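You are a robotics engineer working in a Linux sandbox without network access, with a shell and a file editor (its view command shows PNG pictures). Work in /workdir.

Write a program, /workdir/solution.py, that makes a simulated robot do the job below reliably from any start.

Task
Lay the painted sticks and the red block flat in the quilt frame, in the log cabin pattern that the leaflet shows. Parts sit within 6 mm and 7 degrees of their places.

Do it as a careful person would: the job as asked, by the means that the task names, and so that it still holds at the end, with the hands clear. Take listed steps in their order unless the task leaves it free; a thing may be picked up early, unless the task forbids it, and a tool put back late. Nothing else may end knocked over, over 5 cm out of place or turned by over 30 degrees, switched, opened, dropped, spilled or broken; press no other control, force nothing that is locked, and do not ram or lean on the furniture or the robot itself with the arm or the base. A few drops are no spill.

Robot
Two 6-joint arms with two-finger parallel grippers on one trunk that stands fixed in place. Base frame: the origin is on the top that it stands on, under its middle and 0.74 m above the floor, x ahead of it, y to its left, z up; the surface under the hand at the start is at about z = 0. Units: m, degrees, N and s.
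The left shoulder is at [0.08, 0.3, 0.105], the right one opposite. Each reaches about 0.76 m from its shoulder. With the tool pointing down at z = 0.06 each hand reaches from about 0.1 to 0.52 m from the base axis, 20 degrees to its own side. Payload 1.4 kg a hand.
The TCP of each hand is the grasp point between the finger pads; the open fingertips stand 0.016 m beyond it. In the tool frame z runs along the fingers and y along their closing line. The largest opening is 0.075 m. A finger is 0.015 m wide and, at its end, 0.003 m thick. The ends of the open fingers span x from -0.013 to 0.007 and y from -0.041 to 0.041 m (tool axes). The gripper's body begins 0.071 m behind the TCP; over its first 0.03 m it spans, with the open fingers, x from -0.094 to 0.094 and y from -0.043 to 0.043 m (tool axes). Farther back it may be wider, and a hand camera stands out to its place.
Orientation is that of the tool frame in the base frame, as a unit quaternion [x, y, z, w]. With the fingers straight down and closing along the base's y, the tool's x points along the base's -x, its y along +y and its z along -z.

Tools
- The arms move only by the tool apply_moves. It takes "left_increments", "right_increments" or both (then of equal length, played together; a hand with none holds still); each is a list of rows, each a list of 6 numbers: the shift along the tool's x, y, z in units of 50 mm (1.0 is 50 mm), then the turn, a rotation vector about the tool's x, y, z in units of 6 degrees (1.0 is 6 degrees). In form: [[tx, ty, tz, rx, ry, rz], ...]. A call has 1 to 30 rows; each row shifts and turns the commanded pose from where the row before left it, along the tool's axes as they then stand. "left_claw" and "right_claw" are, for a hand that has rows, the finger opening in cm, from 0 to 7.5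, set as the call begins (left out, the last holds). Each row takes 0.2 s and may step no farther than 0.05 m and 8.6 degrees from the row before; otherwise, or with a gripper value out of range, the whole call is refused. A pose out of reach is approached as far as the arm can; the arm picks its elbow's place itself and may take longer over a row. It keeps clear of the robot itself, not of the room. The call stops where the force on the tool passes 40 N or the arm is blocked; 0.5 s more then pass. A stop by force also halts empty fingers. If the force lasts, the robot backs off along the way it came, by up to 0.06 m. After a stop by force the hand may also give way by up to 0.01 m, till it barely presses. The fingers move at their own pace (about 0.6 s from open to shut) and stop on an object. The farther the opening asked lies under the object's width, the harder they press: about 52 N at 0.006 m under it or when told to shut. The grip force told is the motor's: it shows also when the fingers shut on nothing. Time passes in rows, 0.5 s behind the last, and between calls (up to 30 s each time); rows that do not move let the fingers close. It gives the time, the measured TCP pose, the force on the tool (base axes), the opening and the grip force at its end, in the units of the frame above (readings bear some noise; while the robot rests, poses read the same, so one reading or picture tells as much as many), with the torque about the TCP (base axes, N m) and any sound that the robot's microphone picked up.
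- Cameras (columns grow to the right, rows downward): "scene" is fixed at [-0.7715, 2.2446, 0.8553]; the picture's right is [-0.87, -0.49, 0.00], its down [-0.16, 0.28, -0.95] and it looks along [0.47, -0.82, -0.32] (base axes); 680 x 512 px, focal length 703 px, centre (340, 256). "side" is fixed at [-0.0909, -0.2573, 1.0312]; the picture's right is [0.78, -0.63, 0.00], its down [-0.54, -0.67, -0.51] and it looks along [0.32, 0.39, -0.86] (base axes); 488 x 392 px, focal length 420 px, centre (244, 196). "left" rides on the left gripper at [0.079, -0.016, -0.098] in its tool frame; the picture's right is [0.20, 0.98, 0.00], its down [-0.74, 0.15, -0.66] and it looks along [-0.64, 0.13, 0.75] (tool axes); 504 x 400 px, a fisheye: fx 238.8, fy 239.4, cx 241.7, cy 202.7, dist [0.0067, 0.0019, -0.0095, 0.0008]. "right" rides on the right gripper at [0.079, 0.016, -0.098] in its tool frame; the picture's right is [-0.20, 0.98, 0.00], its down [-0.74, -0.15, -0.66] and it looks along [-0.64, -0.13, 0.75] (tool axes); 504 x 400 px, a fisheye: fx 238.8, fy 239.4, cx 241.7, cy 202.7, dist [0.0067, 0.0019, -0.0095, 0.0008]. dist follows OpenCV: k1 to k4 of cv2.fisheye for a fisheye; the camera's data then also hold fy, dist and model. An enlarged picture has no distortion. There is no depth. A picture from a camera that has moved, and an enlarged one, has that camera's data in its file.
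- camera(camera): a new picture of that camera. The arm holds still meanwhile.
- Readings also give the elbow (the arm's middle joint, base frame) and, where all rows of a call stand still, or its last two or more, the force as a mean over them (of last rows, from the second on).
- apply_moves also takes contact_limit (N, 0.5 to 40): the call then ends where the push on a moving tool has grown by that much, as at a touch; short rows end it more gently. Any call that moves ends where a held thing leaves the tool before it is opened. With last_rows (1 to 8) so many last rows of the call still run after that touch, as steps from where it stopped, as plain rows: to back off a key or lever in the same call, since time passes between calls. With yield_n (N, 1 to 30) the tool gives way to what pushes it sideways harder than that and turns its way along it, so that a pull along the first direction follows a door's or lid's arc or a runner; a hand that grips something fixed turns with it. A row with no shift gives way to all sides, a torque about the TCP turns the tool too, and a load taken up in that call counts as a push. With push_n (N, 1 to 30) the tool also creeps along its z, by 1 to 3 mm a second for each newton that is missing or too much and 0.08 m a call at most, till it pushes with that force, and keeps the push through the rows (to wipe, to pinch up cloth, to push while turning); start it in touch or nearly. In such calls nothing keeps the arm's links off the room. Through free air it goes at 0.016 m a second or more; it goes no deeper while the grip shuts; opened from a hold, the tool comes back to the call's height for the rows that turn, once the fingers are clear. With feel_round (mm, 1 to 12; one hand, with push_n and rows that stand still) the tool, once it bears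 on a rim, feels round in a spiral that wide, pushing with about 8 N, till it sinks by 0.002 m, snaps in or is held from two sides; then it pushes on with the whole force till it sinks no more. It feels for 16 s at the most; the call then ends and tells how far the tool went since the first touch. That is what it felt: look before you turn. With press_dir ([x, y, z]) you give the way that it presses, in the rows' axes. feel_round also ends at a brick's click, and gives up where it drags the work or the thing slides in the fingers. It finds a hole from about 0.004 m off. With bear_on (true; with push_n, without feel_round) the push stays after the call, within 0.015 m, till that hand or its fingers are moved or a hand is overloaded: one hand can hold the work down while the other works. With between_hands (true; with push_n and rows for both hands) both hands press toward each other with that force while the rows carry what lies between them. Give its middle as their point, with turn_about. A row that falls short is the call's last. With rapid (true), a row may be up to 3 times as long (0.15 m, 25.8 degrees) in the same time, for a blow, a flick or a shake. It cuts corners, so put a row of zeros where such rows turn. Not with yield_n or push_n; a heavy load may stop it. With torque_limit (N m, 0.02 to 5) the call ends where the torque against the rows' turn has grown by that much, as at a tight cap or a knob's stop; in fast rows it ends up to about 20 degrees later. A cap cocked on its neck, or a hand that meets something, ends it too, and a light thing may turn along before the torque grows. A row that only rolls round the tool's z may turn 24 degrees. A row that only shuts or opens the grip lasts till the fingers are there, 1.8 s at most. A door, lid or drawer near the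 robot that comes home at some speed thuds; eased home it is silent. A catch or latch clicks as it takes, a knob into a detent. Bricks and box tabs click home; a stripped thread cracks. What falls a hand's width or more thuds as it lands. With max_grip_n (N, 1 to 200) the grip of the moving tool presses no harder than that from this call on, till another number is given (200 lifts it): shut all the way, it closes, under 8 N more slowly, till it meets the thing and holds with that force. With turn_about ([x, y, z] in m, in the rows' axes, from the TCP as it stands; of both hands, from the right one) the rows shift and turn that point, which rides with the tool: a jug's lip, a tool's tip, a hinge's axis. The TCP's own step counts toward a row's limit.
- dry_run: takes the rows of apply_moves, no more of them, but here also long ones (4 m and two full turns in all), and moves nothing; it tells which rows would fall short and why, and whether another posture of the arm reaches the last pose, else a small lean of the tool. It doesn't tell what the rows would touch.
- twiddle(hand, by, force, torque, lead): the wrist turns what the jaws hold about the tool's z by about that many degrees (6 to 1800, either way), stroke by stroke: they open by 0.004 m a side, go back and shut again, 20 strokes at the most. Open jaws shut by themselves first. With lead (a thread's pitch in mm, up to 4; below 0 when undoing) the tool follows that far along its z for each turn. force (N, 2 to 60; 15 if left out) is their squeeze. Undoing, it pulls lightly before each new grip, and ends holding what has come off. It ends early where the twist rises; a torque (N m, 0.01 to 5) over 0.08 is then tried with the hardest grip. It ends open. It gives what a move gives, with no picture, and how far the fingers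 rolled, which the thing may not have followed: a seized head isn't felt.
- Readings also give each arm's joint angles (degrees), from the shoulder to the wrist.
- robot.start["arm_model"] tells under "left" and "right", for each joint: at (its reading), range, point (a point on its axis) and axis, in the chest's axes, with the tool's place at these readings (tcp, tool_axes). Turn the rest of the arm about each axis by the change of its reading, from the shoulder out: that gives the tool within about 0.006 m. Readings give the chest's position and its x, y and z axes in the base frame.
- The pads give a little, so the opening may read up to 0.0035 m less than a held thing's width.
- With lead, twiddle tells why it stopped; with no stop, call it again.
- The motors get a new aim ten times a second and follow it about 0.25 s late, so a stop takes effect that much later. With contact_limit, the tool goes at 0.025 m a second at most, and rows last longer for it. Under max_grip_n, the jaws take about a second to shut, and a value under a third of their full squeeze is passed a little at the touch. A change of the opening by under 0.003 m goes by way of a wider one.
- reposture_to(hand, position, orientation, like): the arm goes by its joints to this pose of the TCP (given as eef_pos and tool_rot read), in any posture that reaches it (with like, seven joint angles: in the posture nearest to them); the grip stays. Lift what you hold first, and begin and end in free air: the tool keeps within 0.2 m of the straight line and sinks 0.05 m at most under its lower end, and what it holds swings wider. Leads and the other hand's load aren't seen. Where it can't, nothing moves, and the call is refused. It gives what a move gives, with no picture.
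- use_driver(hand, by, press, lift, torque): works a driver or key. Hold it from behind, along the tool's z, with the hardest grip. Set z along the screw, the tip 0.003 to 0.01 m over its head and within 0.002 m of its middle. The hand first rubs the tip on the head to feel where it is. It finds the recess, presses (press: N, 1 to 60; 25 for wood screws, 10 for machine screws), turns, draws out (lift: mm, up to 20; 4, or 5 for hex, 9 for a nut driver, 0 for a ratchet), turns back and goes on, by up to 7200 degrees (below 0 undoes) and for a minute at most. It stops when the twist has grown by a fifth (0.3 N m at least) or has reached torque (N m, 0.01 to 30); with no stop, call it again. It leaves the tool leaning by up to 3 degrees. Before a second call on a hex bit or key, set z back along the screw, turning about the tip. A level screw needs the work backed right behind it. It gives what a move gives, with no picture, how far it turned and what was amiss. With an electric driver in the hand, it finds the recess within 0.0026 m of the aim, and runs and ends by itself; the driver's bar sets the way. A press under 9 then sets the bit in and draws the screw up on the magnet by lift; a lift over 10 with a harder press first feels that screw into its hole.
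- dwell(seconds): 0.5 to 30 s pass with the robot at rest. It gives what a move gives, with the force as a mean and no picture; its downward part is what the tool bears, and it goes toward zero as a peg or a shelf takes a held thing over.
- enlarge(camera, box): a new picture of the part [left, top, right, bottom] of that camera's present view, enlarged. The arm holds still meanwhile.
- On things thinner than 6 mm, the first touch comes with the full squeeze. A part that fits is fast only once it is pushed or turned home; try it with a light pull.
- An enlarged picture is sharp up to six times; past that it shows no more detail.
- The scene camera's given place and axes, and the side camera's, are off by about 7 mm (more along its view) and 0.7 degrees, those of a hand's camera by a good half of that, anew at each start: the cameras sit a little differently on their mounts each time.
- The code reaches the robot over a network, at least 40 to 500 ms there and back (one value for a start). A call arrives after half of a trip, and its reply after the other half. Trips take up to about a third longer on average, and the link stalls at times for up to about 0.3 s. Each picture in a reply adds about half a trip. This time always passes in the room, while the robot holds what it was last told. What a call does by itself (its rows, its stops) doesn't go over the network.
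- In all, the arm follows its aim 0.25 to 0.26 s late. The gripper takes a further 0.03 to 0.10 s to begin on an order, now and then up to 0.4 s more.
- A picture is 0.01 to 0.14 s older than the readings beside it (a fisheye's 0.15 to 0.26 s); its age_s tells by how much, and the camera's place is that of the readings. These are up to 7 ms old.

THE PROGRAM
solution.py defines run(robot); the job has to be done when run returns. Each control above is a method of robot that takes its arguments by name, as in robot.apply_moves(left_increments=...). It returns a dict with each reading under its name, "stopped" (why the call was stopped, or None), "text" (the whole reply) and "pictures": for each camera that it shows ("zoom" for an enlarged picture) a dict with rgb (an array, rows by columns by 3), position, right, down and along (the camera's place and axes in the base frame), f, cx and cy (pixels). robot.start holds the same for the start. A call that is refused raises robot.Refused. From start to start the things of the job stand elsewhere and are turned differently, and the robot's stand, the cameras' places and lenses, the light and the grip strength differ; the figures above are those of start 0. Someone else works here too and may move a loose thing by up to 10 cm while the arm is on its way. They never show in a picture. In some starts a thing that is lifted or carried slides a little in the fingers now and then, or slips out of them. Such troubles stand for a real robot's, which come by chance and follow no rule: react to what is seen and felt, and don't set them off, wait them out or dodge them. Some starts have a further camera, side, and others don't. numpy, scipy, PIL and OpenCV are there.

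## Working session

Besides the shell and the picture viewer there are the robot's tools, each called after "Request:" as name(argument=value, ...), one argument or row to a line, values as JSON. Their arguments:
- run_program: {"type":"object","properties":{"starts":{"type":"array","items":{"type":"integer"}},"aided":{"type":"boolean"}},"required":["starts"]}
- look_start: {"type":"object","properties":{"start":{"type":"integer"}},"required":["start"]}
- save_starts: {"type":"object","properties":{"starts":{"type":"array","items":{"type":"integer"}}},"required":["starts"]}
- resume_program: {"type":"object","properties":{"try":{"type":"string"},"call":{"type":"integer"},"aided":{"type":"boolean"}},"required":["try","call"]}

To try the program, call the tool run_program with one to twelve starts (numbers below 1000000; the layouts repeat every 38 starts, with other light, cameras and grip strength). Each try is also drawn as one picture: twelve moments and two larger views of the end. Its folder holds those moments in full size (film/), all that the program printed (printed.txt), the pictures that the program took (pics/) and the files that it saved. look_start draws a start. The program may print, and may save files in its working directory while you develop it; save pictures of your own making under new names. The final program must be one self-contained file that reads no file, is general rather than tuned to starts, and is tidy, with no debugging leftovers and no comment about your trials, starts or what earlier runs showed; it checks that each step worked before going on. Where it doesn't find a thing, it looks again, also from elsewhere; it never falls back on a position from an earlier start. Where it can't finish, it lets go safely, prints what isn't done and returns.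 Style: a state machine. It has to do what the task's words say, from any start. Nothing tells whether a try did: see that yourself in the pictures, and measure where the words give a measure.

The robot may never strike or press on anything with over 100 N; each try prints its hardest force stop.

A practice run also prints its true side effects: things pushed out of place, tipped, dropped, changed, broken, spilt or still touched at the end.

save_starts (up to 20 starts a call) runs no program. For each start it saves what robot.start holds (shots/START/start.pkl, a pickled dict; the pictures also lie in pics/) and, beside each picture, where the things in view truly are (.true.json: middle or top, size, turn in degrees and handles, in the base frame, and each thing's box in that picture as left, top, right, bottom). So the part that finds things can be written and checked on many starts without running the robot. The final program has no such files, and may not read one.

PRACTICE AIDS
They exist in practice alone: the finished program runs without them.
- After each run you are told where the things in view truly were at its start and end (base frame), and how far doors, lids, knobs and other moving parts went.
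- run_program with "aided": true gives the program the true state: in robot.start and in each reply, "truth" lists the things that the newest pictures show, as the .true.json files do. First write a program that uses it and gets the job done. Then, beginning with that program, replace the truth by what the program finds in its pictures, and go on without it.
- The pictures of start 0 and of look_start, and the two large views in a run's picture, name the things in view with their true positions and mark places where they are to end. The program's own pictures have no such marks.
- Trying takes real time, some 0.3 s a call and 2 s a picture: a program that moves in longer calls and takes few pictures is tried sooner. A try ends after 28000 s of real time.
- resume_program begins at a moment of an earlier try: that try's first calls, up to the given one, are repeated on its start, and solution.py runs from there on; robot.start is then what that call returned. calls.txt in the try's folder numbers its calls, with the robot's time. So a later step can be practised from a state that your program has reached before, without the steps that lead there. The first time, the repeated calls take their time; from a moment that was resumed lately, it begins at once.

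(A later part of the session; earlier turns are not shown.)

```bash
cd /workdir; cat src/p00_head.py src/p90_job.py
```

```text
"""Lay the painted sticks and the red block in the quilt frame, in the log cabin pattern."""

import contextlib
import itertools
from dataclasses import dataclass, field

import cv2
import numpy as np
from scipy.spatial.transform import Rotation

# --------------------------------------------------------------------------- the job

def likeness_of(postures, posture, scale):
    """How much alike the views from these postures are to that from one of them, from 0 to 1."""
    return np.exp(-(((postures - posture) / (scale * DEG * np.array([40, 40, 50, 40, 25, 70]))) ** 2).sum(1))


class Job:
    """The state machine: each state is a method that gives the next state, or None at the end."""

    ROUNDS_PER_PART = 30
    MOST_TROUBLES = 100

    def __init__(self, robot):
        self.arms = [Arm(robot, hand) for hand in ("left", "right")]
        self.world = World(self.arms)
        self.scout, self.planner = Scout(self.world), Planner(self.world, self.use)
        self.mishaps = Trouble, robot.Refused, ValueError
        self.arm, self.part, self.pick = None, None, None
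        self.shots, self.frame_sightings, self.empty_places, self.charted = [], [], [], False
        self.rounds = self.tries = self.fumbles = self.pushes = self.troubles = self.inspections = 0

    def run(self, state):
        while state:
            try:
                state = state()
            except self.mishaps as mishap:
                print(f"{self.part.name if self.part else 'survey'}: {mishap}")
                self.troubles += 1
                state = self.recover if self.troubles < self.MOST_TROUBLES else self.finish

    # ----- moving and looking

    def travel(self, arm, goal, opening=OPEN):
        arm.ready_fingers(opening)
        arm.follow(self.world.route(arm, goal))
        arm.resync()

    def park(self, arm):
        """Fold the arm away, as far to its own side as there is room."""
        if arm.rest is arm.readings and self.shots:
            return
        outward = np.sign(arm.kinematics.base[1])
        goals = np.array([arm.tucked(np.r_[outward * azimuth * DEG, np.zeros(5)]) for azimuth in (60, 40, 20, 0)])
        free = self.world.clearance(arm, goals, OPEN) > 22 * MM
        self.travel(arm, goals[free.argmax() if free.any() else -1], arm.opening)
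        arm.rest = arm.readings

    def use(self, arm):
        if self.arm not in (None, arm):
            self.park(self.arm)
        self.arm = arm

    def look(self):
        shot = self.arm.look(self.world.robot_solids(self.arm))
        return shot, shot.picture()

    def looks_at(self, points, tool, count):
        """Look at these points from good places above a tool pose, a different one each time."""
        arm = self.arm
        postures, strays = self.planner.nearby(arm, tool)
        quality = self.scout.view_quality(arm, postures, points, arm.opening if arm.held else OPEN)
        costs = 12 * (quality == 0).mean(1) - 5 * quality.mean(1) + 0.3 * strays
        for _ in range(count):
            best, = self.planner.ranked(costs, 1)[0]
            costs += 3 * likeness_of(postures, postures[best], 0.35)
            with contextlib.suppress(NoWay):
                self.travel(arm, postures[best])
            yield self.look()

    def tour(self, arm, points, needs, count, decay=0.3):
        """Take pictures from ever new postures, each showing most of what still needs seeing."""
        self.use(arm)
        postures = self.planner.outlooks(arm)
        quality = self.scout.view_quality(arm, postures, points, arm.opening if arm.held else OPEN)
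        novelty = np.ones(len(postures))
        for _ in range(count):
            way = np.abs(postures - arm.readings).max(1)
            best = np.argmax(quality @ needs * novelty / (4 + way))
            novelty *= 1 - likeness_of(postures, postures[best], 1.0)
            with contextlib.suppress(NoWay):
                self.travel(arm, postures[best])
                needs *= decay ** (1.5 * quality[best])
            yield self.look()

    def table_points(self):
        x, y = grid(np.arange(0.02, 0.72, 0.04), np.arange(-1, 1, 0.04))
        points = np.c_[x, y, np.full(len(x), 0.4)]
        return points[self.world.borders(points) > -0.3] * (1, 1, 0)

    def frame_points(self):
        return carry(self.world.frame.pose, self.world.frame.outlines[0].points[::4])

    # ----- states: getting to know the table and the arms

    def begin(self):
        for arm in self.arms:
            arm.anchor()
            self.park(arm)
        return self.survey

    def survey(self):
        """Look round the table, and find the frame roughly."""
        points = self.table_points()
        needs = np.ones(len(points))
        for arm in self.arms:
            self.shots += [shot for shot, _ in self.tour(arm, points, needs, 6)]
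        sightings = [each for shot in self.shots if (each := self.scout.sight_frame(shot, shot.picture(), True))]
        if not sightings:
            raise Trouble("the frame is not to be seen")
        self.scout.place_frame(max(sightings, key=lambda each: each.merit).pose)
        return self.calibrate

    def calibrate(self):
        """See the frame from many postures, and work out each arm's errors from that."""
        points, models = self.frame_points(), [arm.model for arm in self.arms]
        for arm in self.arms[::-1]:
            self.shots += [shot for shot, _ in self.tour(arm, points, np.ones(len(points)), 7, decay=1)]
            arm.model.find_fingertips([shot for shot in self.shots if shot.model is arm.model])
        for rough in (True, False):
            self.frame_sightings = [each for shot in self.shots
                                    if (each := self.scout.sight_frame(shot, shot.picture(), rough))]
            if any(sum(each.shot.model is model for each in self.frame_sightings) < 3 for model in models):
                raise Trouble("the frame shows in too few pictures")
            calibrate(models, self.frame_sightings)
        self.world.frame_home = None
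        self.scout.place_frame(self.frame_sightings[-1].pose)
        return self.chart

    def chart(self):
        """Find the leaflet, the trays and the parts, and refine the calibration on the parts."""
        world, scout = self.world, self.scout
        self.find_furniture()
        points = self.table_points()
        needs = np.ones(len(points))
        for shot in self.shots:
            arm = next(arm for arm in self.arms if arm.model is shot.model)
            needs *= 0.3 ** scout.view_quality(arm, shot.readings[None], points, OPEN)[0]
        for arm in self.arms:
            self.shots += [shot for shot, _ in self.tour(arm, points, needs, 4)]
        self.find_furniture()
        for shot in self.shots:
            for sighting in scout.sight_parts(shot, shot.picture(), world.parts):
                sighting.thing.sightings.append(sighting)
        landmarks = [each for part in world.parts for each in scout.believe(part) if each.range < 0.4]
        calibrate([arm.model for arm in self.arms], self.frame_sightings + landmarks)
        for part in world.parts:
            scout.believe(part)
        scout.place_frame(self.frame_sightings[-1].pose)
        world.trays = find_trays(self.shots)
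        for tray in world.trays:
            scout.refine_tray(tray, self.shots)
        for part in [part for part in world.parts if part.pose is None]:
            match, pose = scout.hunt(part, [(shot, shot.picture()) for shot in self.shots], [], self.planner.random)
            if match > 0.2:
                part.last_place = pose[:3, 3]
        self.charted = True
        return self.choose

    def find_furniture(self):
        self.world.leaflet, self.world.trays = find_leaflet(self.shots), find_trays(self.shots)

    # ----- states: one part after the other

    def choose(self):
        """Decide what the next part in the leaflet's order needs."""
        world = self.world
        if not world.loose():
            return self.inspect
        part = world.loose()[0]
        if part is not self.part:
            self.part, self.rounds, self.pushes, self.empty_places = part, 0, 0, []
            self.planner.whim, self.planner.failures = 0, []
        self.rounds += 1
        if self.rounds > self.ROUNDS_PER_PART:
            return self.finish
        if part.pose is None:
            return self.search
        part.last_place = part.pose[:3, 3]
        if part.askew:
            return self.locate
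        return self.check if world.in_lane(part, part.pose) else self.plan

    def plan(self):
        """Find a way to take the part; one that does not lie flat is first put down flat."""
        part, self.pushes = self.part, 0
        if self.fumbles > 1:
            return self.drag
        self.pick = not part.askew and self.planner.direct_pick(part) or self.planner.relay_pick(part)
        return self.approach if self.pick else self.drag

    def search(self):
        """Look for the part all over the table, first round where it was last."""
        part, points = self.part, self.table_points()
        needs = 1 + 20 * np.exp(-((points - part.last_place) ** 2).sum(1) / 0.15 ** 2)
        views = []
        for arm in sorted(self.arms, key=lambda arm: arm is not self.arm):
            for view in self.tour(arm, points, needs, 7):
                if part in self.scout.scan(*view):
                    return self.choose
                views.append(view)
        match, pose = self.scout.hunt(part, views, self.empty_places, self.planner.random)
        if match < 0.2:
            self.empty_places = []
            raise Trouble("it is not to be seen")
        part.pose = pose
        return self.locate

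    def locate(self):
        """Look at the part's place from several sides, to see how it lies there, flat or not."""
        part, world, scout = self.part, self.world, self.scout
        place, part.pose, part.sightings, part.askew = part.pose[:3, 3], None, [], False
        points = place + box_corners(np.array([0.05, 0.05, 0.01]))
        views = list(self.tour(self.planner.over(shift(*place), None)[0], points, np.ones(len(points)), 5, decay=1))
        if world.near_frame(place):
            any(scout.track_frame(*view) for view in views)
        match, pose = scout.hunt(part, views, [], self.planner.random)
        if match < 0.5:
            self.empty_places.append(place)
            raise Trouble("it is not where it was thought")
        ups = carry(pose, box_corners(part.half))[1::2, 2] - world.floor(pose[:3, 3]) - SECTION
        propped = distances(carry(pose, spine(part)), world.thing_solids(part)).min() < part.half[1] + 10 * MM
        part.askew = np.abs(ups).max() > (5 if propped else 14) * MM
        part.pose = pose if part.askew else flat_pose(*pose[:2, 3], yaw_of(pose), pose[2, 3] - ups.mean())
        return self.judge

    def confirm(self, tool):
        """Look at the part from above a tool pose; tells whether it lies about where it was thought."""
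        part, was = self.part, self.part.pose
        corners = carry(was, box_corners(part.half + 8 * MM))
        if not any(part in self.scout.scan(shot, picture) or self.scout.track_part(shot, picture, part, was)
                   for shot, picture in self.looks_at(np.vstack([corners, carry(was, spine(part, 4))]), tool, 2)):
            self.scout.doubt(part)
            return False
        part.pose = part.pose @ turn(2, wrap(yaw_of(inv(was) @ part.pose), part.period) - yaw_of(inv(was) @ part.pose))
        return np.abs(carry(part.pose, spine(part)) - carry(was, spine(part))).max() < 12 * MM

    def approach(self):
        """Make sure of where the part lies, and that the fingers have room beside it."""
        part, pick = self.part, self.pick
        self.use(pick.arm)
        if not part.askew and not self.confirm(part.pose @ pick.grasp):
            return self.choose
        (cost,), (pick.opening,) = self.planner.pick_costs(pick.arm, part, (part.pose @ pick.grasp)[None])
        return self.grasp if cost < 12 + 4 * self.rounds else self.choose

    def grasp(self):
        """Come down on the part, shut the fingers and lift it."""
        arm, part = self.arm, self.part
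        goal = part.pose @ self.pick.grasp
        self.travel(arm, arm.raised(arm.model.readings_for(goal), HOVER), self.pick.opening)
        self.fumbles += 1
        arm.settle(shift(z=AIM) @ goal)
        if arm.settle(goal, 3 * MM, 0.04)[2] > 4 * MM:
            raise Trouble("the fingers came down on something")
        arm.set_fingers(SHUT)
        excess = min(self.planner.whim - 0.5, 4) * 0.5 * MM
        if not -4 * MM < arm.opening - 2 * part.half[1] < excess:
            raise Trouble(f"the fingers shut to {arm.opening / MM:.0f} mm, which is not its width")
        arm.held, arm.hold = part, squared(part, inv(arm.tool) @ part.pose)
        part.sightings, part.askew, self.tries, self.fumbles = [], False, 0, 0
        arm.follow(arm.raised(arm.readings, HOVER + 6 * MM + 0.2 * np.linalg.norm(arm.hold[:3, 3])), speed=0.06)
        self.scout.track_hold(arm, self.look()[1])
        return self.bring if self.pick.direct else self.put_down

    def put_down(self):
        """Lay the held part on a free spot, or else where it came from, to take it anew from there."""
        arm, part = self.arm, self.part
        spot = self.planner.spot(arm, part, inv(arm.hold))
        spot = part.pose if spot is None else spot
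        self.travel(arm, arm.model.readings_for(shift(z=HOVER) @ spot @ inv(arm.hold)))
        self.scout.track_hold(arm, self.look()[1])
        if arm.go(shift(z=0.5 * MM) @ spot @ inv(arm.hold))[2] > (4 + 2 * self.tries) * MM:
            raise Trouble("it came down on something")
        self.let_go()
        part.pose = flat_pose(*part.pose[:2, 3], yaw_of(part.pose), spot[2, 3])
        return self.choose

    def let_go(self):
        arm = self.arm
        part, arm.held = arm.held, None
        part.pose = arm.tool @ arm.hold
        arm.set_fingers(max(arm.opening, 2 * part.half[1]) + RELEASE)
        arm.go(shift(z=HOVER) @ arm.tool)

    def bring(self):
        """Carry the part over the frame, and see where that stands now."""
        arm, part = self.arm, self.part
        way = self.planner.way_in(arm, part, inv(arm.hold))
        if way is None:
            return self.put_down
        tool = way.stages(self.world.frame.pose)[1] @ inv(arm.hold)
        for shot, picture in self.looks_at(self.frame_points(), tool, 2):
            self.scout.track_hold(arm, picture)
            if self.scout.track_frame(shot, picture):
                return self.insert
        return self.find_frame

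    def find_frame(self):
        """Look for the frame round its last place."""
        x, y = grid(*[np.linspace(-0.2, 0.2, 9)] * 2)
        points = carry(self.world.frame.pose, np.c_[x, y, 0 * x])
        for shot, picture in self.tour(self.arm, points, np.ones(len(points)), 5, decay=0.7):
            if self.scout.track_frame(shot, picture):
                return self.bring if self.arm.held else self.choose
        raise Trouble("the frame is not to be seen")

    def insert(self):
        """Work the part in between its neighbours, and let it go when it is down."""
        arm, part, world, scout = self.arm, self.part, self.world, self.scout
        way = self.planner.way_in(arm, part, inv(arm.hold))
        if way is None:
            return self.put_down
        hover = way.stages(world.frame.pose)[0] @ inv(arm.hold)
        self.travel(arm, arm.model.readings_for(hover))
        shot, picture = self.look()
        scout.track_hold(arm, picture)
        if not scout.track_frame(shot, picture):
            raise Trouble("the frame does not show below it")
        frame = world.frame.pose
        tools = way.stages(frame) @ inv(arm.hold)
        if np.linalg.norm(tools[0, :3, 3] - hover[:3, 3]) > 12 * MM:
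            return self.bring
        goal = way.heights(frame, tools[1] @ arm.hold)[0]
        arm.settle(shift(z=way.ledges[0] + 4 * MM - goal) @ tools[1])
        arm.settle(tools[1], 3 * MM, 0.02)
        if way.heights(frame, arm.tool @ arm.hold)[0] > (goal + 2 * way.ledges[0]) / 3:
            raise Trouble("its first end did not dip in")
        # Stay pressed to the wall while the other end dips, then ease off, or friction holds the part up.
        lead = (frame @ part.slot)[:3, :2] * way.lead
        reach = np.abs(way.lead) * 4.5 * MM
        arm.go(shift(*lead @ reach) @ tools[2], speed=0.012)
        wall = reach + lead.T @ arm.go(shift(*lead @ reach) @ tools[3], speed=0.012)
        arm.go(shift(*lead @ (wall - 0.5 * MM)) @ tools[4], speed=0.015)
        if self.hang(way) > 3 * MM:
            # Rub it round under pressure, so that it drops in if it has caught on an edge.
            angles, pressed = np.linspace(0, 4 * np.pi, 17), shift(z=-4 * MM) @ tools[4]
            strays = 4.5 * MM * np.c_[np.cos(angles), np.sin(angles)] @ lead.T
            arm.go([*shift(*strays.T) @ pressed, pressed], speed=0.015)
            if self.hang(way) > (1 if part.is_block else 7) * MM:
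                raise Trouble("it did not go down")
            arm.go(tools[4])
        self.let_go()
        part.pose, self.pushes = frame @ part.slot @ shift(y=way.gap), 0
        return self.check

    def hang(self, way):
        """How far the held part is above where it may be let go; the block may have turned in the fingers."""
        arm = self.arm
        if self.part.is_block:
            self.scout.track_hold(arm, self.look()[1])
        return way.heights(self.world.frame.pose, arm.tool @ arm.hold).max() - max(way.release_height, 0)

    def check(self):
        """See how the part lies in the frame."""
        part, world, scout = self.part, self.world, self.scout
        expected = inv(world.frame.pose) @ part.pose
        points = np.vstack([carry(part.pose, box_corners(part.half + 8 * MM)), self.frame_points()[::4]])
        arm, tool = self.planner.over(part.pose, self.arm)
        self.use(arm)
        framed = False
        for shot, picture in self.looks_at(points, tool, 3):
            if scout.track_frame(shot, picture):
                framed = True
                if scout.track_part(shot, picture, part, world.frame.pose @ expected) or part in scout.scan(shot, picture):
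                    part.sightings = []
                    return self.judge
        return self.locate if framed else self.find_frame

    def judge(self):
        """Decide whether the part that has just been seen is home, or what will get it there."""
        part, world = self.part, self.world
        _, gap, height, roll, pitch, yaw = world.offset(part, part.pose)
        if not world.in_lane(part, part.pose) or self.pushes > 4:
            return self.plan
        if height + abs(pitch) * part.half[0] + abs(roll) * part.half[1] > 4 * MM:
            return self.press if self.pushes < 2 else self.plan
        if part.is_block and not self.pushes:
            return self.press
        if gap + abs(yaw) * part.half[0] > (2 + self.pushes) * MM and not part.is_block:
            return self.push
        world.set_laid(world.laid + [part])
        return self.choose

    def press(self):
        """Press the part down with the shut fingers, where it stands highest, and feel whether it goes."""
        part = self.part
        self.pushes += 1
        uphill = np.clip(part.pose[2, :3] / 0.1, -1, 1) * (part.half - part.half[2]) + (0, 0, part.half[2])
        top = carry(part.pose, uphill[None])[0]
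        tips = flat_pose(*top[:2], yaw_of(part.pose), FRAME_FLOOR + SECTION + 4 * MM)
        lift = shift(z=HOVER + max(top[2] - tips[2, 3], 0))
        arm, (start, end) = self.planner.shove(part, lift @ tips, tips, np.arange(4) * np.pi / 2)
        self.travel(arm, arm.model.readings_for(start), SHUT)
        part.askew = arm.go(shift(z=-10 * MM) @ end, speed=0.02)[2] > 6 * MM
        arm.go(start)
        if part.askew:
            raise Trouble("it does not go down")
        part.pose = flat_pose(*part.pose[:2, 3], yaw_of(part.pose), part.slot[2, 3])
        return self.check

    def push(self):
        """Push the stick sideways against its wall with the shut fingers."""
        part, world = self.part, self.world
        self.pushes += 1
        slot, gap = world.frame.pose @ part.slot, world.offset(part, part.pose)[1]
        touch = part.half[1] + 4.2 * MM
        arm, (start, end) = self.planner.shove(part, slot @ shift(y=touch + gap + 5 * MM), slot @ shift(y=touch),
                                               (0, np.pi), DEG * np.array([-15, 0, 15]))
        self.travel(arm, arm.model.readings_for(shift(z=HOVER) @ start), SHUT)
        if arm.settle(start, 3 * MM, 0.05)[2] > 4.5 * MM:
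            raise Trouble("the fingers came down on something")
        outward = -slot[:3, 1]
        arm.go(shift(*(3.5 * MM * outward)) @ end, speed=0.015)
        back = shift(*(-3 * MM * outward)) @ end
        arm.go([back, shift(z=HOVER) @ back])
        part.pose = slot
        return self.check

    def drag(self):
        """Draw a part that no hand can grasp where it lies to a place where one can."""
        part, was, self.fumbles = self.part, self.part.pose, 0
        arm, opening, tools = self.planner.tug(part)
        if not part.askew and not self.confirm(tools[0]):
            return self.choose
        tools = shift(*(part.pose - was)[:2, 3]) @ tools
        self.travel(arm, arm.raised(arm.model.readings_for(tools[0]), HOVER + 6 * MM), opening)
        arm.go(tools[0], speed=0.03)
        # Aim lower than the table, or the soft arm rides up over the part.
        arm.go(shift(z=-9 * MM) @ tools, speed=0.04)
        arm.follow(arm.raised(arm.readings, HOVER + 6 * MM), speed=0.06)
        start, end = carry(tools[[0, -1]], [(0, 0, TIP)])[:, 0]
        part.pose, part.sightings = shift(*(end - start)) @ part.pose, []
        part.last_place = part.pose[:3, 3]
        if not part.askew:
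            self.confirm(tools[-1])
        return self.choose

    # ----- states: troubles and the end

    def recover(self):
        """Lift the hand clear, and go on from what it then holds."""
        arm, part = self.arm, self.part
        self.planner.whim += 1
        if arm:
            self.planner.failures.append((arm, arm.tool))
            if arm.held and arm.opening < 2 * part.half[1] - 6 * MM:
                arm.held, part.askew, part.pose = None, True, shift(*(arm.tool @ arm.hold)[:2, 3], SECTION)
            if 6 * MM < arm.opening < 60 * MM:
                arm.ready_fingers(arm.opening + 4 * MM)
            if arm.tool[2, 3] < 0.06:
                arm.follow(arm.raised(arm.readings, HOVER), speed=0.06)
            arm.anchor()
        if not self.charted:
            return self.survey
        if arm.held:
            self.rounds, self.tries = self.rounds + 1, self.tries + 1
            self.scout.track_hold(arm, self.look()[1])
            if self.rounds > self.ROUNDS_PER_PART:
                return self.finish
            return self.bring if self.tries % 3 else self.put_down
        if part and self.planner.whim % 3 == 0:
            part.askew = True
        return self.review if self.planner.whim % 6 == 4 else self.choose

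    def review(self):
        """See anew where the trays stand, for one may have been pushed."""
        points = self.table_points()
        needs = np.ones(len(points))
        shots = [shot for arm in self.arms for shot, _ in self.tour(arm, points, needs, 7)]
        for seen, tray in itertools.product(find_trays(shots), self.world.trays):
            if tray.covers(seen.pose[:3, 3]):
                tray.pose = seen.pose
                self.scout.refine_tray(tray, shots)
        return self.choose

    def inspect(self):
        """Look the whole quilt over, and take up again any part that does not show in its slot."""
        world, points = self.world, self.frame_points()
        arm, _ = self.planner.over(world.frame.pose, self.arm)
        shown = np.zeros((len(world.parts), 1), bool)
        for shot, picture in self.tour(arm, points, np.ones(len(points)), 5, decay=0.7):
            if self.scout.track_frame(shot, picture):
                shown = shown | self.scout.paint_in_slots(picture)
            if (home := shown.mean(1) > 0.7).all():
                return self.finish
        self.inspections += 1
        for part in itertools.compress(world.parts, ~home):
            part.pose, self.part = world.frame.pose @ part.slot, None
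        world.set_laid(list(itertools.compress(world.parts, home)))
        return self.choose if self.inspections < 3 else self.finish

    def finish(self):
        """Put down what is still held, clear the hands away and tell what is left undone."""
        for step in (self.put_down, self.put_down, self.let_go):
            with contextlib.suppress(*self.mishaps):
                if self.arm and self.arm.held:
                    step()
            self.tries += 2
        for arm in self.arms:
            with contextlib.suppress(*self.mishaps):
                self.park(arm)
        left = [part.name for part in self.world.loose()]
        print("Not laid: " + ", ".join(left) if left else "All parts lie in the frame.")


def run(robot):
    job = Job(robot)
    job.run(job.begin)
```

```bash
cd /workdir; cat src/p10_geometry.py src/p20_kinematics.py src/p30_things.py src/p60_arm.py
```

```text
# --------------------------------------------------------------------------- geometry

MM = 1e-3
DEG = np.pi / 180


def turn(axis, angle):
    """Rotation(s) about a coordinate axis as 4 x 4 poses."""
    angle = np.asarray(angle, float)
    out = np.tile(np.eye(4), angle.shape + (1, 1))
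    i, j = (axis + 1) % 3, (axis + 2) % 3
    out[..., i, i] = out[..., j, j] = np.cos(angle)
    out[..., j, i] = np.sin(angle)
    out[..., i, j] = -np.sin(angle)
    return out


def shift(x=0.0, y=0.0, z=0.0):
    """Translation(s) as 4 x 4 poses."""
    offset = np.stack(np.broadcast_arrays(x, y, z), -1)
    out = np.tile(np.eye(4), offset.shape[:-1] + (1, 1))
    out[..., :3, 3] = offset
    return out


def make_pose(position, rotation):
    u, _, vt = np.linalg.svd(rotation)
    out = shift(*position)
    out[:3, :3] = u @ vt
    return out


def flat_pose(x, y, yaw, z=0.0):
    return shift(x, y, z) @ turn(2, yaw)


def yaw_of(pose):
    return np.arctan2(pose[..., 1, 0], pose[..., 0, 0])


def wrap(angle, period=2 * np.pi):
    return (angle + period / 2) % period - period / 2


def inv(pose):
    out = np.zeros_like(pose)
    out[..., :3, :3] = np.swapaxes(pose[..., :3, :3], -1, -2)
    out[..., :3, 3:] = -out[..., :3, :3] @ pose[..., :3, 3:]
    out[..., 3, 3] = 1.0
    return out


def from_vector(vector):
    """Pose(s) of a shift and a rotation vector."""
    vector = np.array(vector, float)
    out = shift(*np.moveaxis(vector[..., :3], -1, 0))
    rotation = Rotation.from_rotvec(vector[..., 3:].reshape(-1, 3)).as_matrix()
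    out[..., :3, :3] = rotation.reshape(out[..., :3, :3].shape)
    return out


def to_vector(pose):
    """Shift and rotation vector of a pose or of a stack of poses."""
    rotation = Rotation.from_matrix(pose[..., :3, :3].reshape(-1, 3, 3)).as_rotvec()
    return np.concatenate([pose[..., :3, 3], rotation.reshape(pose.shape[:-2] + (3,))], -1)


def carry(pose, points):
    """Points (n x 3) under a pose or a stack of poses."""
    return np.asarray(points) @ np.swapaxes(pose[..., :3, :3], -1, -2) + pose[..., None, :3, 3]


def between(start, end, share):
    """The pose that lies a share of the straight way from start to end."""
    return start @ from_vector(share * to_vector(inv(start) @ end))


def grid(*axes):
    """All combinations of the values, one array for each axis."""
    return [values.ravel() for values in np.meshgrid(*axes, indexing="ij")]


def box_corners(half):
    return np.stack(grid(*[(-1, 1)] * 3), -1) * half


DOWN = turn(1, np.pi)


# --------------------------------------------------------------------------- arm model

class Kinematics:
    """Closed-form model of one arm: azimuth, three pitch joints, sideways tilt and roll."""

    JOINTS = [0, 1, 3, 4, 5, 6]

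    def __init__(self, start, hand):
        model = start["arm_model"][hand]
        chest = np.array(start["chest position"])
        points = np.array(model["point"])[self.JOINTS] + chest
        axes = np.array(model["axis"])[self.JOINTS]
        tool = make_pose(model["tcp"] + chest, np.array(model["tool_axes"]).T)
        wrist = points[4] + axes[4] * (axes[4] @ (points[5] - points[4]))
        self.base = points[0, :2]
        self.shoulder = np.linalg.norm(points[1, :2] - self.base), points[1, 2]
        self.links = np.linalg.norm(np.diff([*points[1:4], wrist], axis=0), axis=1)
        self.tcp = tool[:3, :3].T @ (tool[:3, 3] - wrist)
        q = self.inverse(tool)
        self.sign = np.sign((self.axes(q) * axes).sum(1))
        self.zero = q - self.sign * np.array(model["at"])[self.JOINTS] * DEG
        ranges = np.array(model["range"])[self.JOINTS] * DEG
        self.low, self.high = (np.sort(self.zero[:, None] + self.sign[:, None] * ranges) + (6 * DEG, -6 * DEG)).T
        self.low[2] = 12 * DEG

    def frames(self, q):
        """Poses at the shoulder, the elbow, the forearm's end, the wrist and the TCP."""
        q = np.moveaxis(q, -1, 0)
        shoulder = (shift(*self.base) @ turn(2, q[0])
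                    @ shift(self.shoulder[0], 0, self.shoulder[1]) @ turn(1, q[1]))
        elbow = shoulder @ shift(z=self.links[0]) @ turn(1, q[2])
        forearm = elbow @ shift(z=self.links[1]) @ turn(1, q[3])
        wrist = forearm @ shift(z=self.links[2]) @ turn(0, q[4])
        return shoulder, elbow, forearm, wrist, wrist @ turn(2, q[5]) @ shift(*self.tcp)

    def forward(self, q):
        return self.frames(q)[-1]

    def axes(self, q):
        shoulder, _, _, wrist, _ = self.frames(q)
        return np.array([(0, 0, 1)] + [shoulder[:3, 1]] * 3 + [wrist[:3, 0], wrist[:3, 2]])

    def inverse(self, pose):
        """Joint angles with the elbow up; NaN where the pose is out of reach."""
        wrist = pose[..., :3, 3] - pose[..., :3, :3] @ self.tcp
        x, y = wrist[..., 0] - self.base[0], wrist[..., 1] - self.base[1]
        azimuth = np.arctan2(y, x)
        local = turn(2, -azimuth) @ pose
        pitch = np.arctan2(local[..., 0, 2], local[..., 2, 2]) % (2 * np.pi)
        tilt = np.arcsin(np.clip(-local[..., 1, 2], -1, 1))
        roll = np.arctan2(local[..., 1, 0], local[..., 1, 1])
        upper, lower, last = self.links
        out = np.hypot(x, y) - self.shoulder[0] - last * np.sin(pitch)
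        up = wrist[..., 2] - self.shoulder[1] - last * np.cos(pitch)
        cosine = (out ** 2 + up ** 2 - upper ** 2 - lower ** 2) / (2 * upper * lower)
        elbow = np.arccos(np.where(np.abs(cosine) <= 1, cosine, np.nan))
        lift = np.arctan2(out, up) - np.arctan2(lower * np.sin(elbow), upper + lower * cosine)
        return np.stack([azimuth, lift, elbow, pitch - lift - elbow, tilt, roll], -1)

    def room(self, q):
        """The least angle left of the joints' working ranges; negative where there is no solution."""
        return np.nan_to_num(np.minimum(q - self.low, self.high - q).min(-1), nan=-1.0)

    def load(self, q):
        """Rough torque of the arm's own weight about each joint."""
        shoulder, elbow, forearm, wrist, tool = (f[..., :3, :] for f in self.frames(q))
        hand = tool[..., 3] - 0.11 * tool[..., 2] - 0.04 * tool[..., 0]
        masses = [(1.4, (shoulder[..., 3] + elbow[..., 3]) / 2),
                  (1.2, (elbow[..., 3] + forearm[..., 3]) / 2), (0.45, wrist[..., 3]), (1.0, hand)]
        torques = np.zeros(q.shape)
        for k, (frame, axis) in enumerate([(shoulder, 1), (elbow, 1), (forearm, 1), (wrist, 0)]):
            lever = sum(mass * (centre - frame[..., 3]) for mass, centre in masses[k:])
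            torques[..., k + 1] = 9.81 * (lever[..., 0] * frame[..., 1, axis]
                                          - lever[..., 1] * frame[..., 0, axis])
        return torques

    def read(self, reply, hand):
        """Joint angles of a reply, sharpened with its finer TCP position."""
        q = self.zero + self.sign * np.array(reply[f"{hand}_joint angles"])[self.JOINTS] * DEG
        places = self.forward(q + np.vstack([np.zeros(6), 1e-5 * np.eye(6)]))[:, :3, 3]
        slope = (places[1:] - places[0]).T / 1e-5
        miss = np.array(reply[f"{hand}_eef_pos"]) - places[0]
        return q + slope.T @ np.linalg.solve(slope @ slope.T + 0.02 * np.eye(3), miss)


# --------------------------------------------------------------------------- things

# Colours of upward faces, as multiples of the table's grey.
PAINTS = {
    "red": (1.07, 0.23, 0.30), "yellow": (1.42, 1.23, 0.55), "teal": (0.30, 0.95, 1.06),
    "pink": (1.45, 1.06, 1.14), "purple": (0.56, 0.43, 0.75), "beige": (1.25, 1.08, 0.84),
    "blue": (0.58, 0.72, 1.01), "white": (1.40, 1.41, 1.49), "black": (0.25, 0.25, 0.26),
    "brown": (0.86, 0.65, 0.50), "green": (0.84, 0.95, 0.84), "grey": (0.92, 0.92, 0.92),
}
DARK_PAINT, FLOOR_PAINT = "black", "beige"
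MODULE, SECTION, ROUNDING = 18 * MM, 17.6 * MM, 1.5 * MM
FRAME_OUTER, FRAME_INNER = 106.5 * MM, 90.45 * MM
FRAME_FLOOR, FRAME_TOP = 11.2 * MM, 20 * MM
TRAY_HALF = 160 * MM, 140 * MM
TRAY_FLOOR, TRAY_TOP, TRAY_RIM = 5 * MM, 14 * MM, 5 * MM
LEAFLET_SLANT = turn(1, -62 * DEG)


class Outline:
    """The edge of a painted rectangle that faces up, as points with outward normals.

    Its edges may be rounded, and with a depth it stands for the silhouette of the box beneath it.
    """

    def __init__(self, half_x, half_y, z, paint, rounding=0.0, depth=0.0, place=np.eye(4)):
        self.half, self.z, self.paint = np.array([half_x, half_y]), z, paint
        self.rounding, self.depth, self.centred = rounding, depth, not place[:3, 3].any()
        points, normals, sides = [], [], []
        for side, (out, along) in enumerate([(half_x, half_y), (half_y, half_x)] * 2):
            steps = np.linspace(-1, 1, int(np.clip(along / (2 * MM), 6, 36))) * (along - 3.2 * MM)
            facing = place @ turn(2, side * np.pi / 2)
            points.append(carry(facing, np.stack(np.broadcast_arrays(out, steps, z), -1)))
            normals += [facing[:3, 0]] * len(steps)
            sides += [side] * len(steps)
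        self.points, self.normals, self.sides = np.vstack(points), np.array(normals), np.array(sides)

    def seen_from(self, eye):
        """Where the edge shows from an eye (or a stack of them) in the thing's axes."""
        ray = eye[..., None, :] - self.points
        angle = np.pi / 2 + np.arctan2((ray * self.normals).sum(-1), ray[..., 2])[..., None]
        angle = np.clip(angle, 0, np.pi if self.depth else 50 * DEG)
        down = self.rounding * (1 - np.cos(angle)) + (self.depth - 2 * self.rounding) * (angle > np.pi / 2)
        return self.points - self.normals * self.rounding * (1 - np.sin(angle)) - down * (0, 0, 1)


@dataclass(eq=False)
class Thing:
    """Something on the table: its outlines, its solid boxes (pose, half sizes) and its pose."""

    name: str
    outlines: list
    boxes: list
    period: float = np.pi
    rest: float = 0.0
    pose: np.ndarray = None

    def solids(self, pose=None):
        pose = self.pose if pose is None else pose
        return [] if pose is None else [(pose @ place, half) for place, half in self.boxes]

    def covers(self, points, pose=None):
        """Which points lie within its extent, seen from above."""
        pose = self.pose if pose is None else pose
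        extent = np.max([np.abs(carry(place, box_corners(half))).max(0) for place, half in self.boxes], 0)
        return (np.abs((points - pose[:3, 3]) @ pose[:3, :3]) < extent)[..., :2].all(-1)


def rim_boxes(half_x, half_y, width, height):
    return [(turn(2, side * np.pi / 2) @ shift(out - width / 2, 0, height / 2),
             np.array([width / 2, along, height / 2]))
            for side, (out, along) in enumerate([(half_x, half_y), (half_y, half_x)] * 2)]


def make_frame(laid=()):
    """The frame, with the parts that lie in their slots as further outlines and boxes."""
    outlines = [Outline(FRAME_OUTER, FRAME_OUTER, FRAME_TOP, "brown")]
    if len(laid) < 4:
        outlines.append(Outline(*[FRAME_INNER - 0.3 * MM] * 2, FRAME_FLOOR + 1 * MM, FLOOR_PAINT))
    outlines += [Outline(*part.half, part.paint, ROUNDING, place=part.slot) for part in laid[-6:]]
    boxes = rim_boxes(FRAME_OUTER, FRAME_OUTER, FRAME_OUTER - FRAME_INNER, FRAME_TOP)
    boxes += [(part.slot, part.half) for part in laid]
    return Thing("quilt frame", outlines, boxes, 2 * np.pi if laid else np.pi / 2)


def make_tray(pose):
    return Thing("tray", [Outline(*TRAY_HALF, TRAY_TOP, "green")], rim_boxes(*TRAY_HALF, TRAY_RIM, TRAY_TOP), pose=pose)


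def make_leaflet(pose):
    """The leaflet with the room behind it that its stand takes, and a margin."""
    board = LEAFLET_SLANT @ shift(0.15, 0, -0.085), np.array([0.16, 0.217, 0.09])
    return Thing("leaflet", [], [board], pose=pose)


class Part(Thing):
    """A stick or the block. Its slot is its pose in the frame, with y towards the middle."""

    def __init__(self, name, paint, length, width, slot):
        self.paint, self.slot, self.is_block = paint, slot, length == width
        self.half = np.array([length, width, SECTION]) / 2
        self.sightings, self.last_place, self.askew = [], np.full(3, np.inf), False
        outline = Outline(*self.half, paint, ROUNDING, SECTION if paint == DARK_PAINT else 0.0)
        super().__init__(name, [outline], [(np.eye(4), self.half)],
                         period=np.pi / 2 if self.is_block else np.pi, rest=SECTION / 2)


def make_parts():
    """The leaflet's parts in its order: ring by ring from the outside, the block last."""
    parts, level = [], FRAME_FLOOR + SECTION / 2
    rings = [("black", "white"), ("blue", "beige"), ("purple", "pink"), ("teal", "yellow")]
    for ring, (dark, light) in enumerate(rings):
        longest = (9 - 2 * ring) * MODULE + SECTION
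        wall = FRAME_INNER - ring * SECTION
        sides = [("long", dark, 0, 0.0), ("short", dark, 1, -0.5),
                 ("long", light, 1, -0.5), ("short", light, 2, 0.0)]
        for side, (size, paint, shorter, along) in enumerate(sides):
            slot = turn(2, -(side + 1) * np.pi / 2) @ shift(along * MODULE, SECTION / 2 - wall, level)
            parts.append(Part(f"{size} {paint} stick", paint, longest - shorter * MODULE, SECTION, slot))
    return parts + [Part("red block", "red", MODULE + SECTION, MODULE + SECTION, shift(z=level))]


# --------------------------------------------------------------------------- arm control

OPEN, SHUT = 75 * MM, 0.0
TIP = 16 * MM


class Trouble(Exception):
    """A step did not go as planned."""


class NoWay(Trouble):
    """An arm could not get to where it was sent, but touched nothing."""


def subdivide(corners, count):
    """The polyline through the corners, with this many steps to each leg."""
    steps = np.linspace(0, len(corners) - 1, (len(corners) - 1) * count + 1)
    return np.stack([np.interp(steps, np.arange(len(corners)), column) for column in corners.T], -1)


class Arm:
    """One arm: where it is, what it holds, and how it is moved."""

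    # How far friction keeps each joint behind its command, going down and going up; and more for each N m.
    LAG = DEG * np.array([(-0.27, -0.28, -0.61, -0.44, -0.45, -0.39), (0.24, 0.3, 0.47, 0.4, 0.45, 0.37)])
    LOAD_LAG = DEG * np.outer((-0.07, 0.047), np.eye(6)[1])
    ROW_UNITS = np.r_[[50 * MM] * 3, [6 * DEG] * 3]

    def __init__(self, robot, hand):
        self.robot, self.hand = robot, hand
        self.model = ArmModel(robot.start, hand)
        self.kinematics = self.model.kinematics
        self.trend = np.zeros(6)
        self.held = self.hold = None
        self.note(robot.start)
        self.aim = self.rest = self.readings

    @property
    def tool(self):
        return self.model.tool(self.readings, self.trend)

    def note(self, reply):
        self.readings = self.kinematics.read(reply, self.hand)
        self.opening = reply[f"{self.hand}_finger_gap"]

    def lag(self, readings):
        return self.LAG + self.LOAD_LAG * np.abs(self.kinematics.load(readings))

    def anchor(self):
        """Make the commanded pose the one that the arm has now."""
        self.aim = self.readings
        pose = self.kinematics.forward(self.aim)
        with contextlib.suppress(self.robot.Refused):
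            self.note(self.robot.reposture_to(hand=self.hand, position=pose[:3, 3].tolist(),
                                              orientation=Rotation.from_matrix(pose[:3, :3]).as_quat().tolist()))

    def resync(self):
        """In free air, anchor the arm if it rests farther from its aim than friction accounts for."""
        lead = self.aim - self.readings
        if np.abs(lead - np.clip(lead, *self.lag(self.readings))).max() > 0.9 * DEG:
            self.anchor()

    def steps(self, path):
        poses = self.kinematics.forward(path)
        return to_vector(inv(poses[:-1]) @ poses[1:])

    def rows(self, aims):
        return {f"{self.hand}_increments": (self.steps(np.vstack([self.aim, aims])) / self.ROW_UNITS).tolist()}

    def send(self, aims, opening=None):
        claw = {} if opening is None else {f"{self.hand}_claw": 100 * float(opening)}
        reply = self.robot.apply_moves(**self.rows(aims), **claw)
        self.note(reply)
        self.aim = self.readings if reply["stopped"] else aims[-1]
        if reply["stopped"]:
            raise Trouble(f"the {self.hand} arm was stopped: {reply['stopped']}")
        if self.held and self.opening < 2 * self.held.half[1] - 6 * MM:
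            raise Trouble("it is no longer in the fingers")
        if "out of reach" in reply["text"] and np.abs(self.aim - self.readings).max() > 2 * DEG:
            self.anchor()
            raise NoWay(f"the {self.hand} arm fell short of its mark")

    def follow(self, waypoints, speed=0.17):
        """Go through these joint readings, easing in and out and leading each joint by its lag."""
        path = subdivide(np.vstack([self.readings, waypoints]), 16)
        if not np.isfinite(path).all():
            raise NoWay(f"a pose is out of the {self.hand} arm's reach")
        steps = self.steps(path)
        effort = np.max([np.linalg.norm(steps[:, :3], axis=1) / (0.2 * speed),
                         np.linalg.norm(steps[:, 3:], axis=1) / (5.4 * DEG),
                         np.abs(np.diff(path, axis=0)).max(1) / (8 * DEG)], 0)
        count = int(effort.sum()) + 4
        pace = np.minimum(np.minimum(np.arange(1, count + 1) / 2, np.arange(count - 0.5, 0, -1) / 3), 1)
        marks = effort.sum() * np.r_[0, np.cumsum(pace) / pace.sum(), 1]
        path = np.stack([np.interp(marks, np.r_[0, np.cumsum(effort)], column) for column in path.T], -1)
        (down, up), pull, aims = self.lag(path[-1]), np.zeros(6), [self.aim]
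        for change, readings in zip(np.diff(path, axis=0), path[1:]):
            pull = np.clip(pull + change / (0.6 * DEG), -1, 1)
            self.trend = np.clip(self.trend + change / (0.15 * DEG), -1, 1)
            leg = np.array([aims[-1], readings + np.where(pull > 0, up, -down) * pull])
            aims += list(subdivide(leg, 1 + (np.linalg.norm(self.steps(leg)[0, :3]) > 48 * MM))[1:])
        for first in range(1, len(aims), 30):
            self.send(np.array(aims[first:first + 30]))

    def go(self, poses, speed=0.05):
        """Take the tool through these poses; gives what it misses the last by, in base axes."""
        poses = np.reshape(poses, (-1, 4, 4))
        self.follow(self.model.readings_for(poses), speed=speed)
        return self.tool[:3, 3] - poses[-1, :3, 3]

    def settle(self, pose, within=1.8 * MM, speed=0.1):
        """Bring the tool to a pose, with further goes if the first is not exact; gives the last miss."""
        for _ in range(3):
            miss = self.go(pose, speed=speed)
            if np.linalg.norm(miss) < within:
                break
        return miss

    def set_fingers(self, opening):
        self.send(np.tile(self.aim, (2, 1)), opening)

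    def ready_fingers(self, opening):
        """Bring empty fingers to about this opening."""
        if not self.held and abs(self.opening - opening) > 2 * MM:
            self.set_fingers(opening)

    def allows(self, waypoints):
        """Whether the robot's own guard against touching itself lets the arm go this way."""
        path = subdivide(np.vstack([self.aim, waypoints]), 30 // len(waypoints))
        return "would fall short" not in self.robot.dry_run(**self.rows(path[1:]))["text"]

    def look(self, screens):
        rgb = self.robot.camera(camera=self.hand)["pictures"][self.hand]["rgb"]
        return Shot(self.model, rgb, self.readings, self.trend, self.opening, screens + self.link_solids(self.readings)[:1])

    def raised(self, readings, height):
        """The same posture, swung up at the shoulder by about this height."""
        reach = np.linalg.norm(self.kinematics.forward(readings)[..., :2, 3] - self.kinematics.base, axis=-1)
        return readings - np.multiply.outer(height / np.maximum(reach, 0.2), np.eye(6)[1])

    def tucked(self, readings):
        """A posture with the same azimuth and roll that holds the hand high and near the base."""
        pose = shift(*self.kinematics.base) @ shift(0.26, 0, 0.13) @ turn(1, -8 * DEG) @ DOWN
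        return np.r_[readings[0], self.kinematics.inverse(pose)[1:5], readings[5]]

    def stand_solids(self, guarded):
        """The base's plate and column; the robot's guard keeps the hands out of a taller box than the plate."""
        place = self.model.stand(self.model.errors) @ shift(*self.kinematics.base)
        return [(place, MM * np.array(half)) for half in [(42, 106, 60) if guarded else (36, 100, 6), (36, 38, 140)]]

    def link_solids(self, readings):
        """Boxes round the upper arm, the forearm, the wrist and the hand."""
        frames = self.kinematics.frames(readings)
        links = [(frame @ shift(z=length / 2), np.array([0.04, 0.045, length / 2 + 0.04]))
                 for frame, length in zip(frames, self.kinematics.links)]
        return links + [(frames[-1] @ shift(z=-0.09), np.array([0.1, 0.05, 0.11]))]
```

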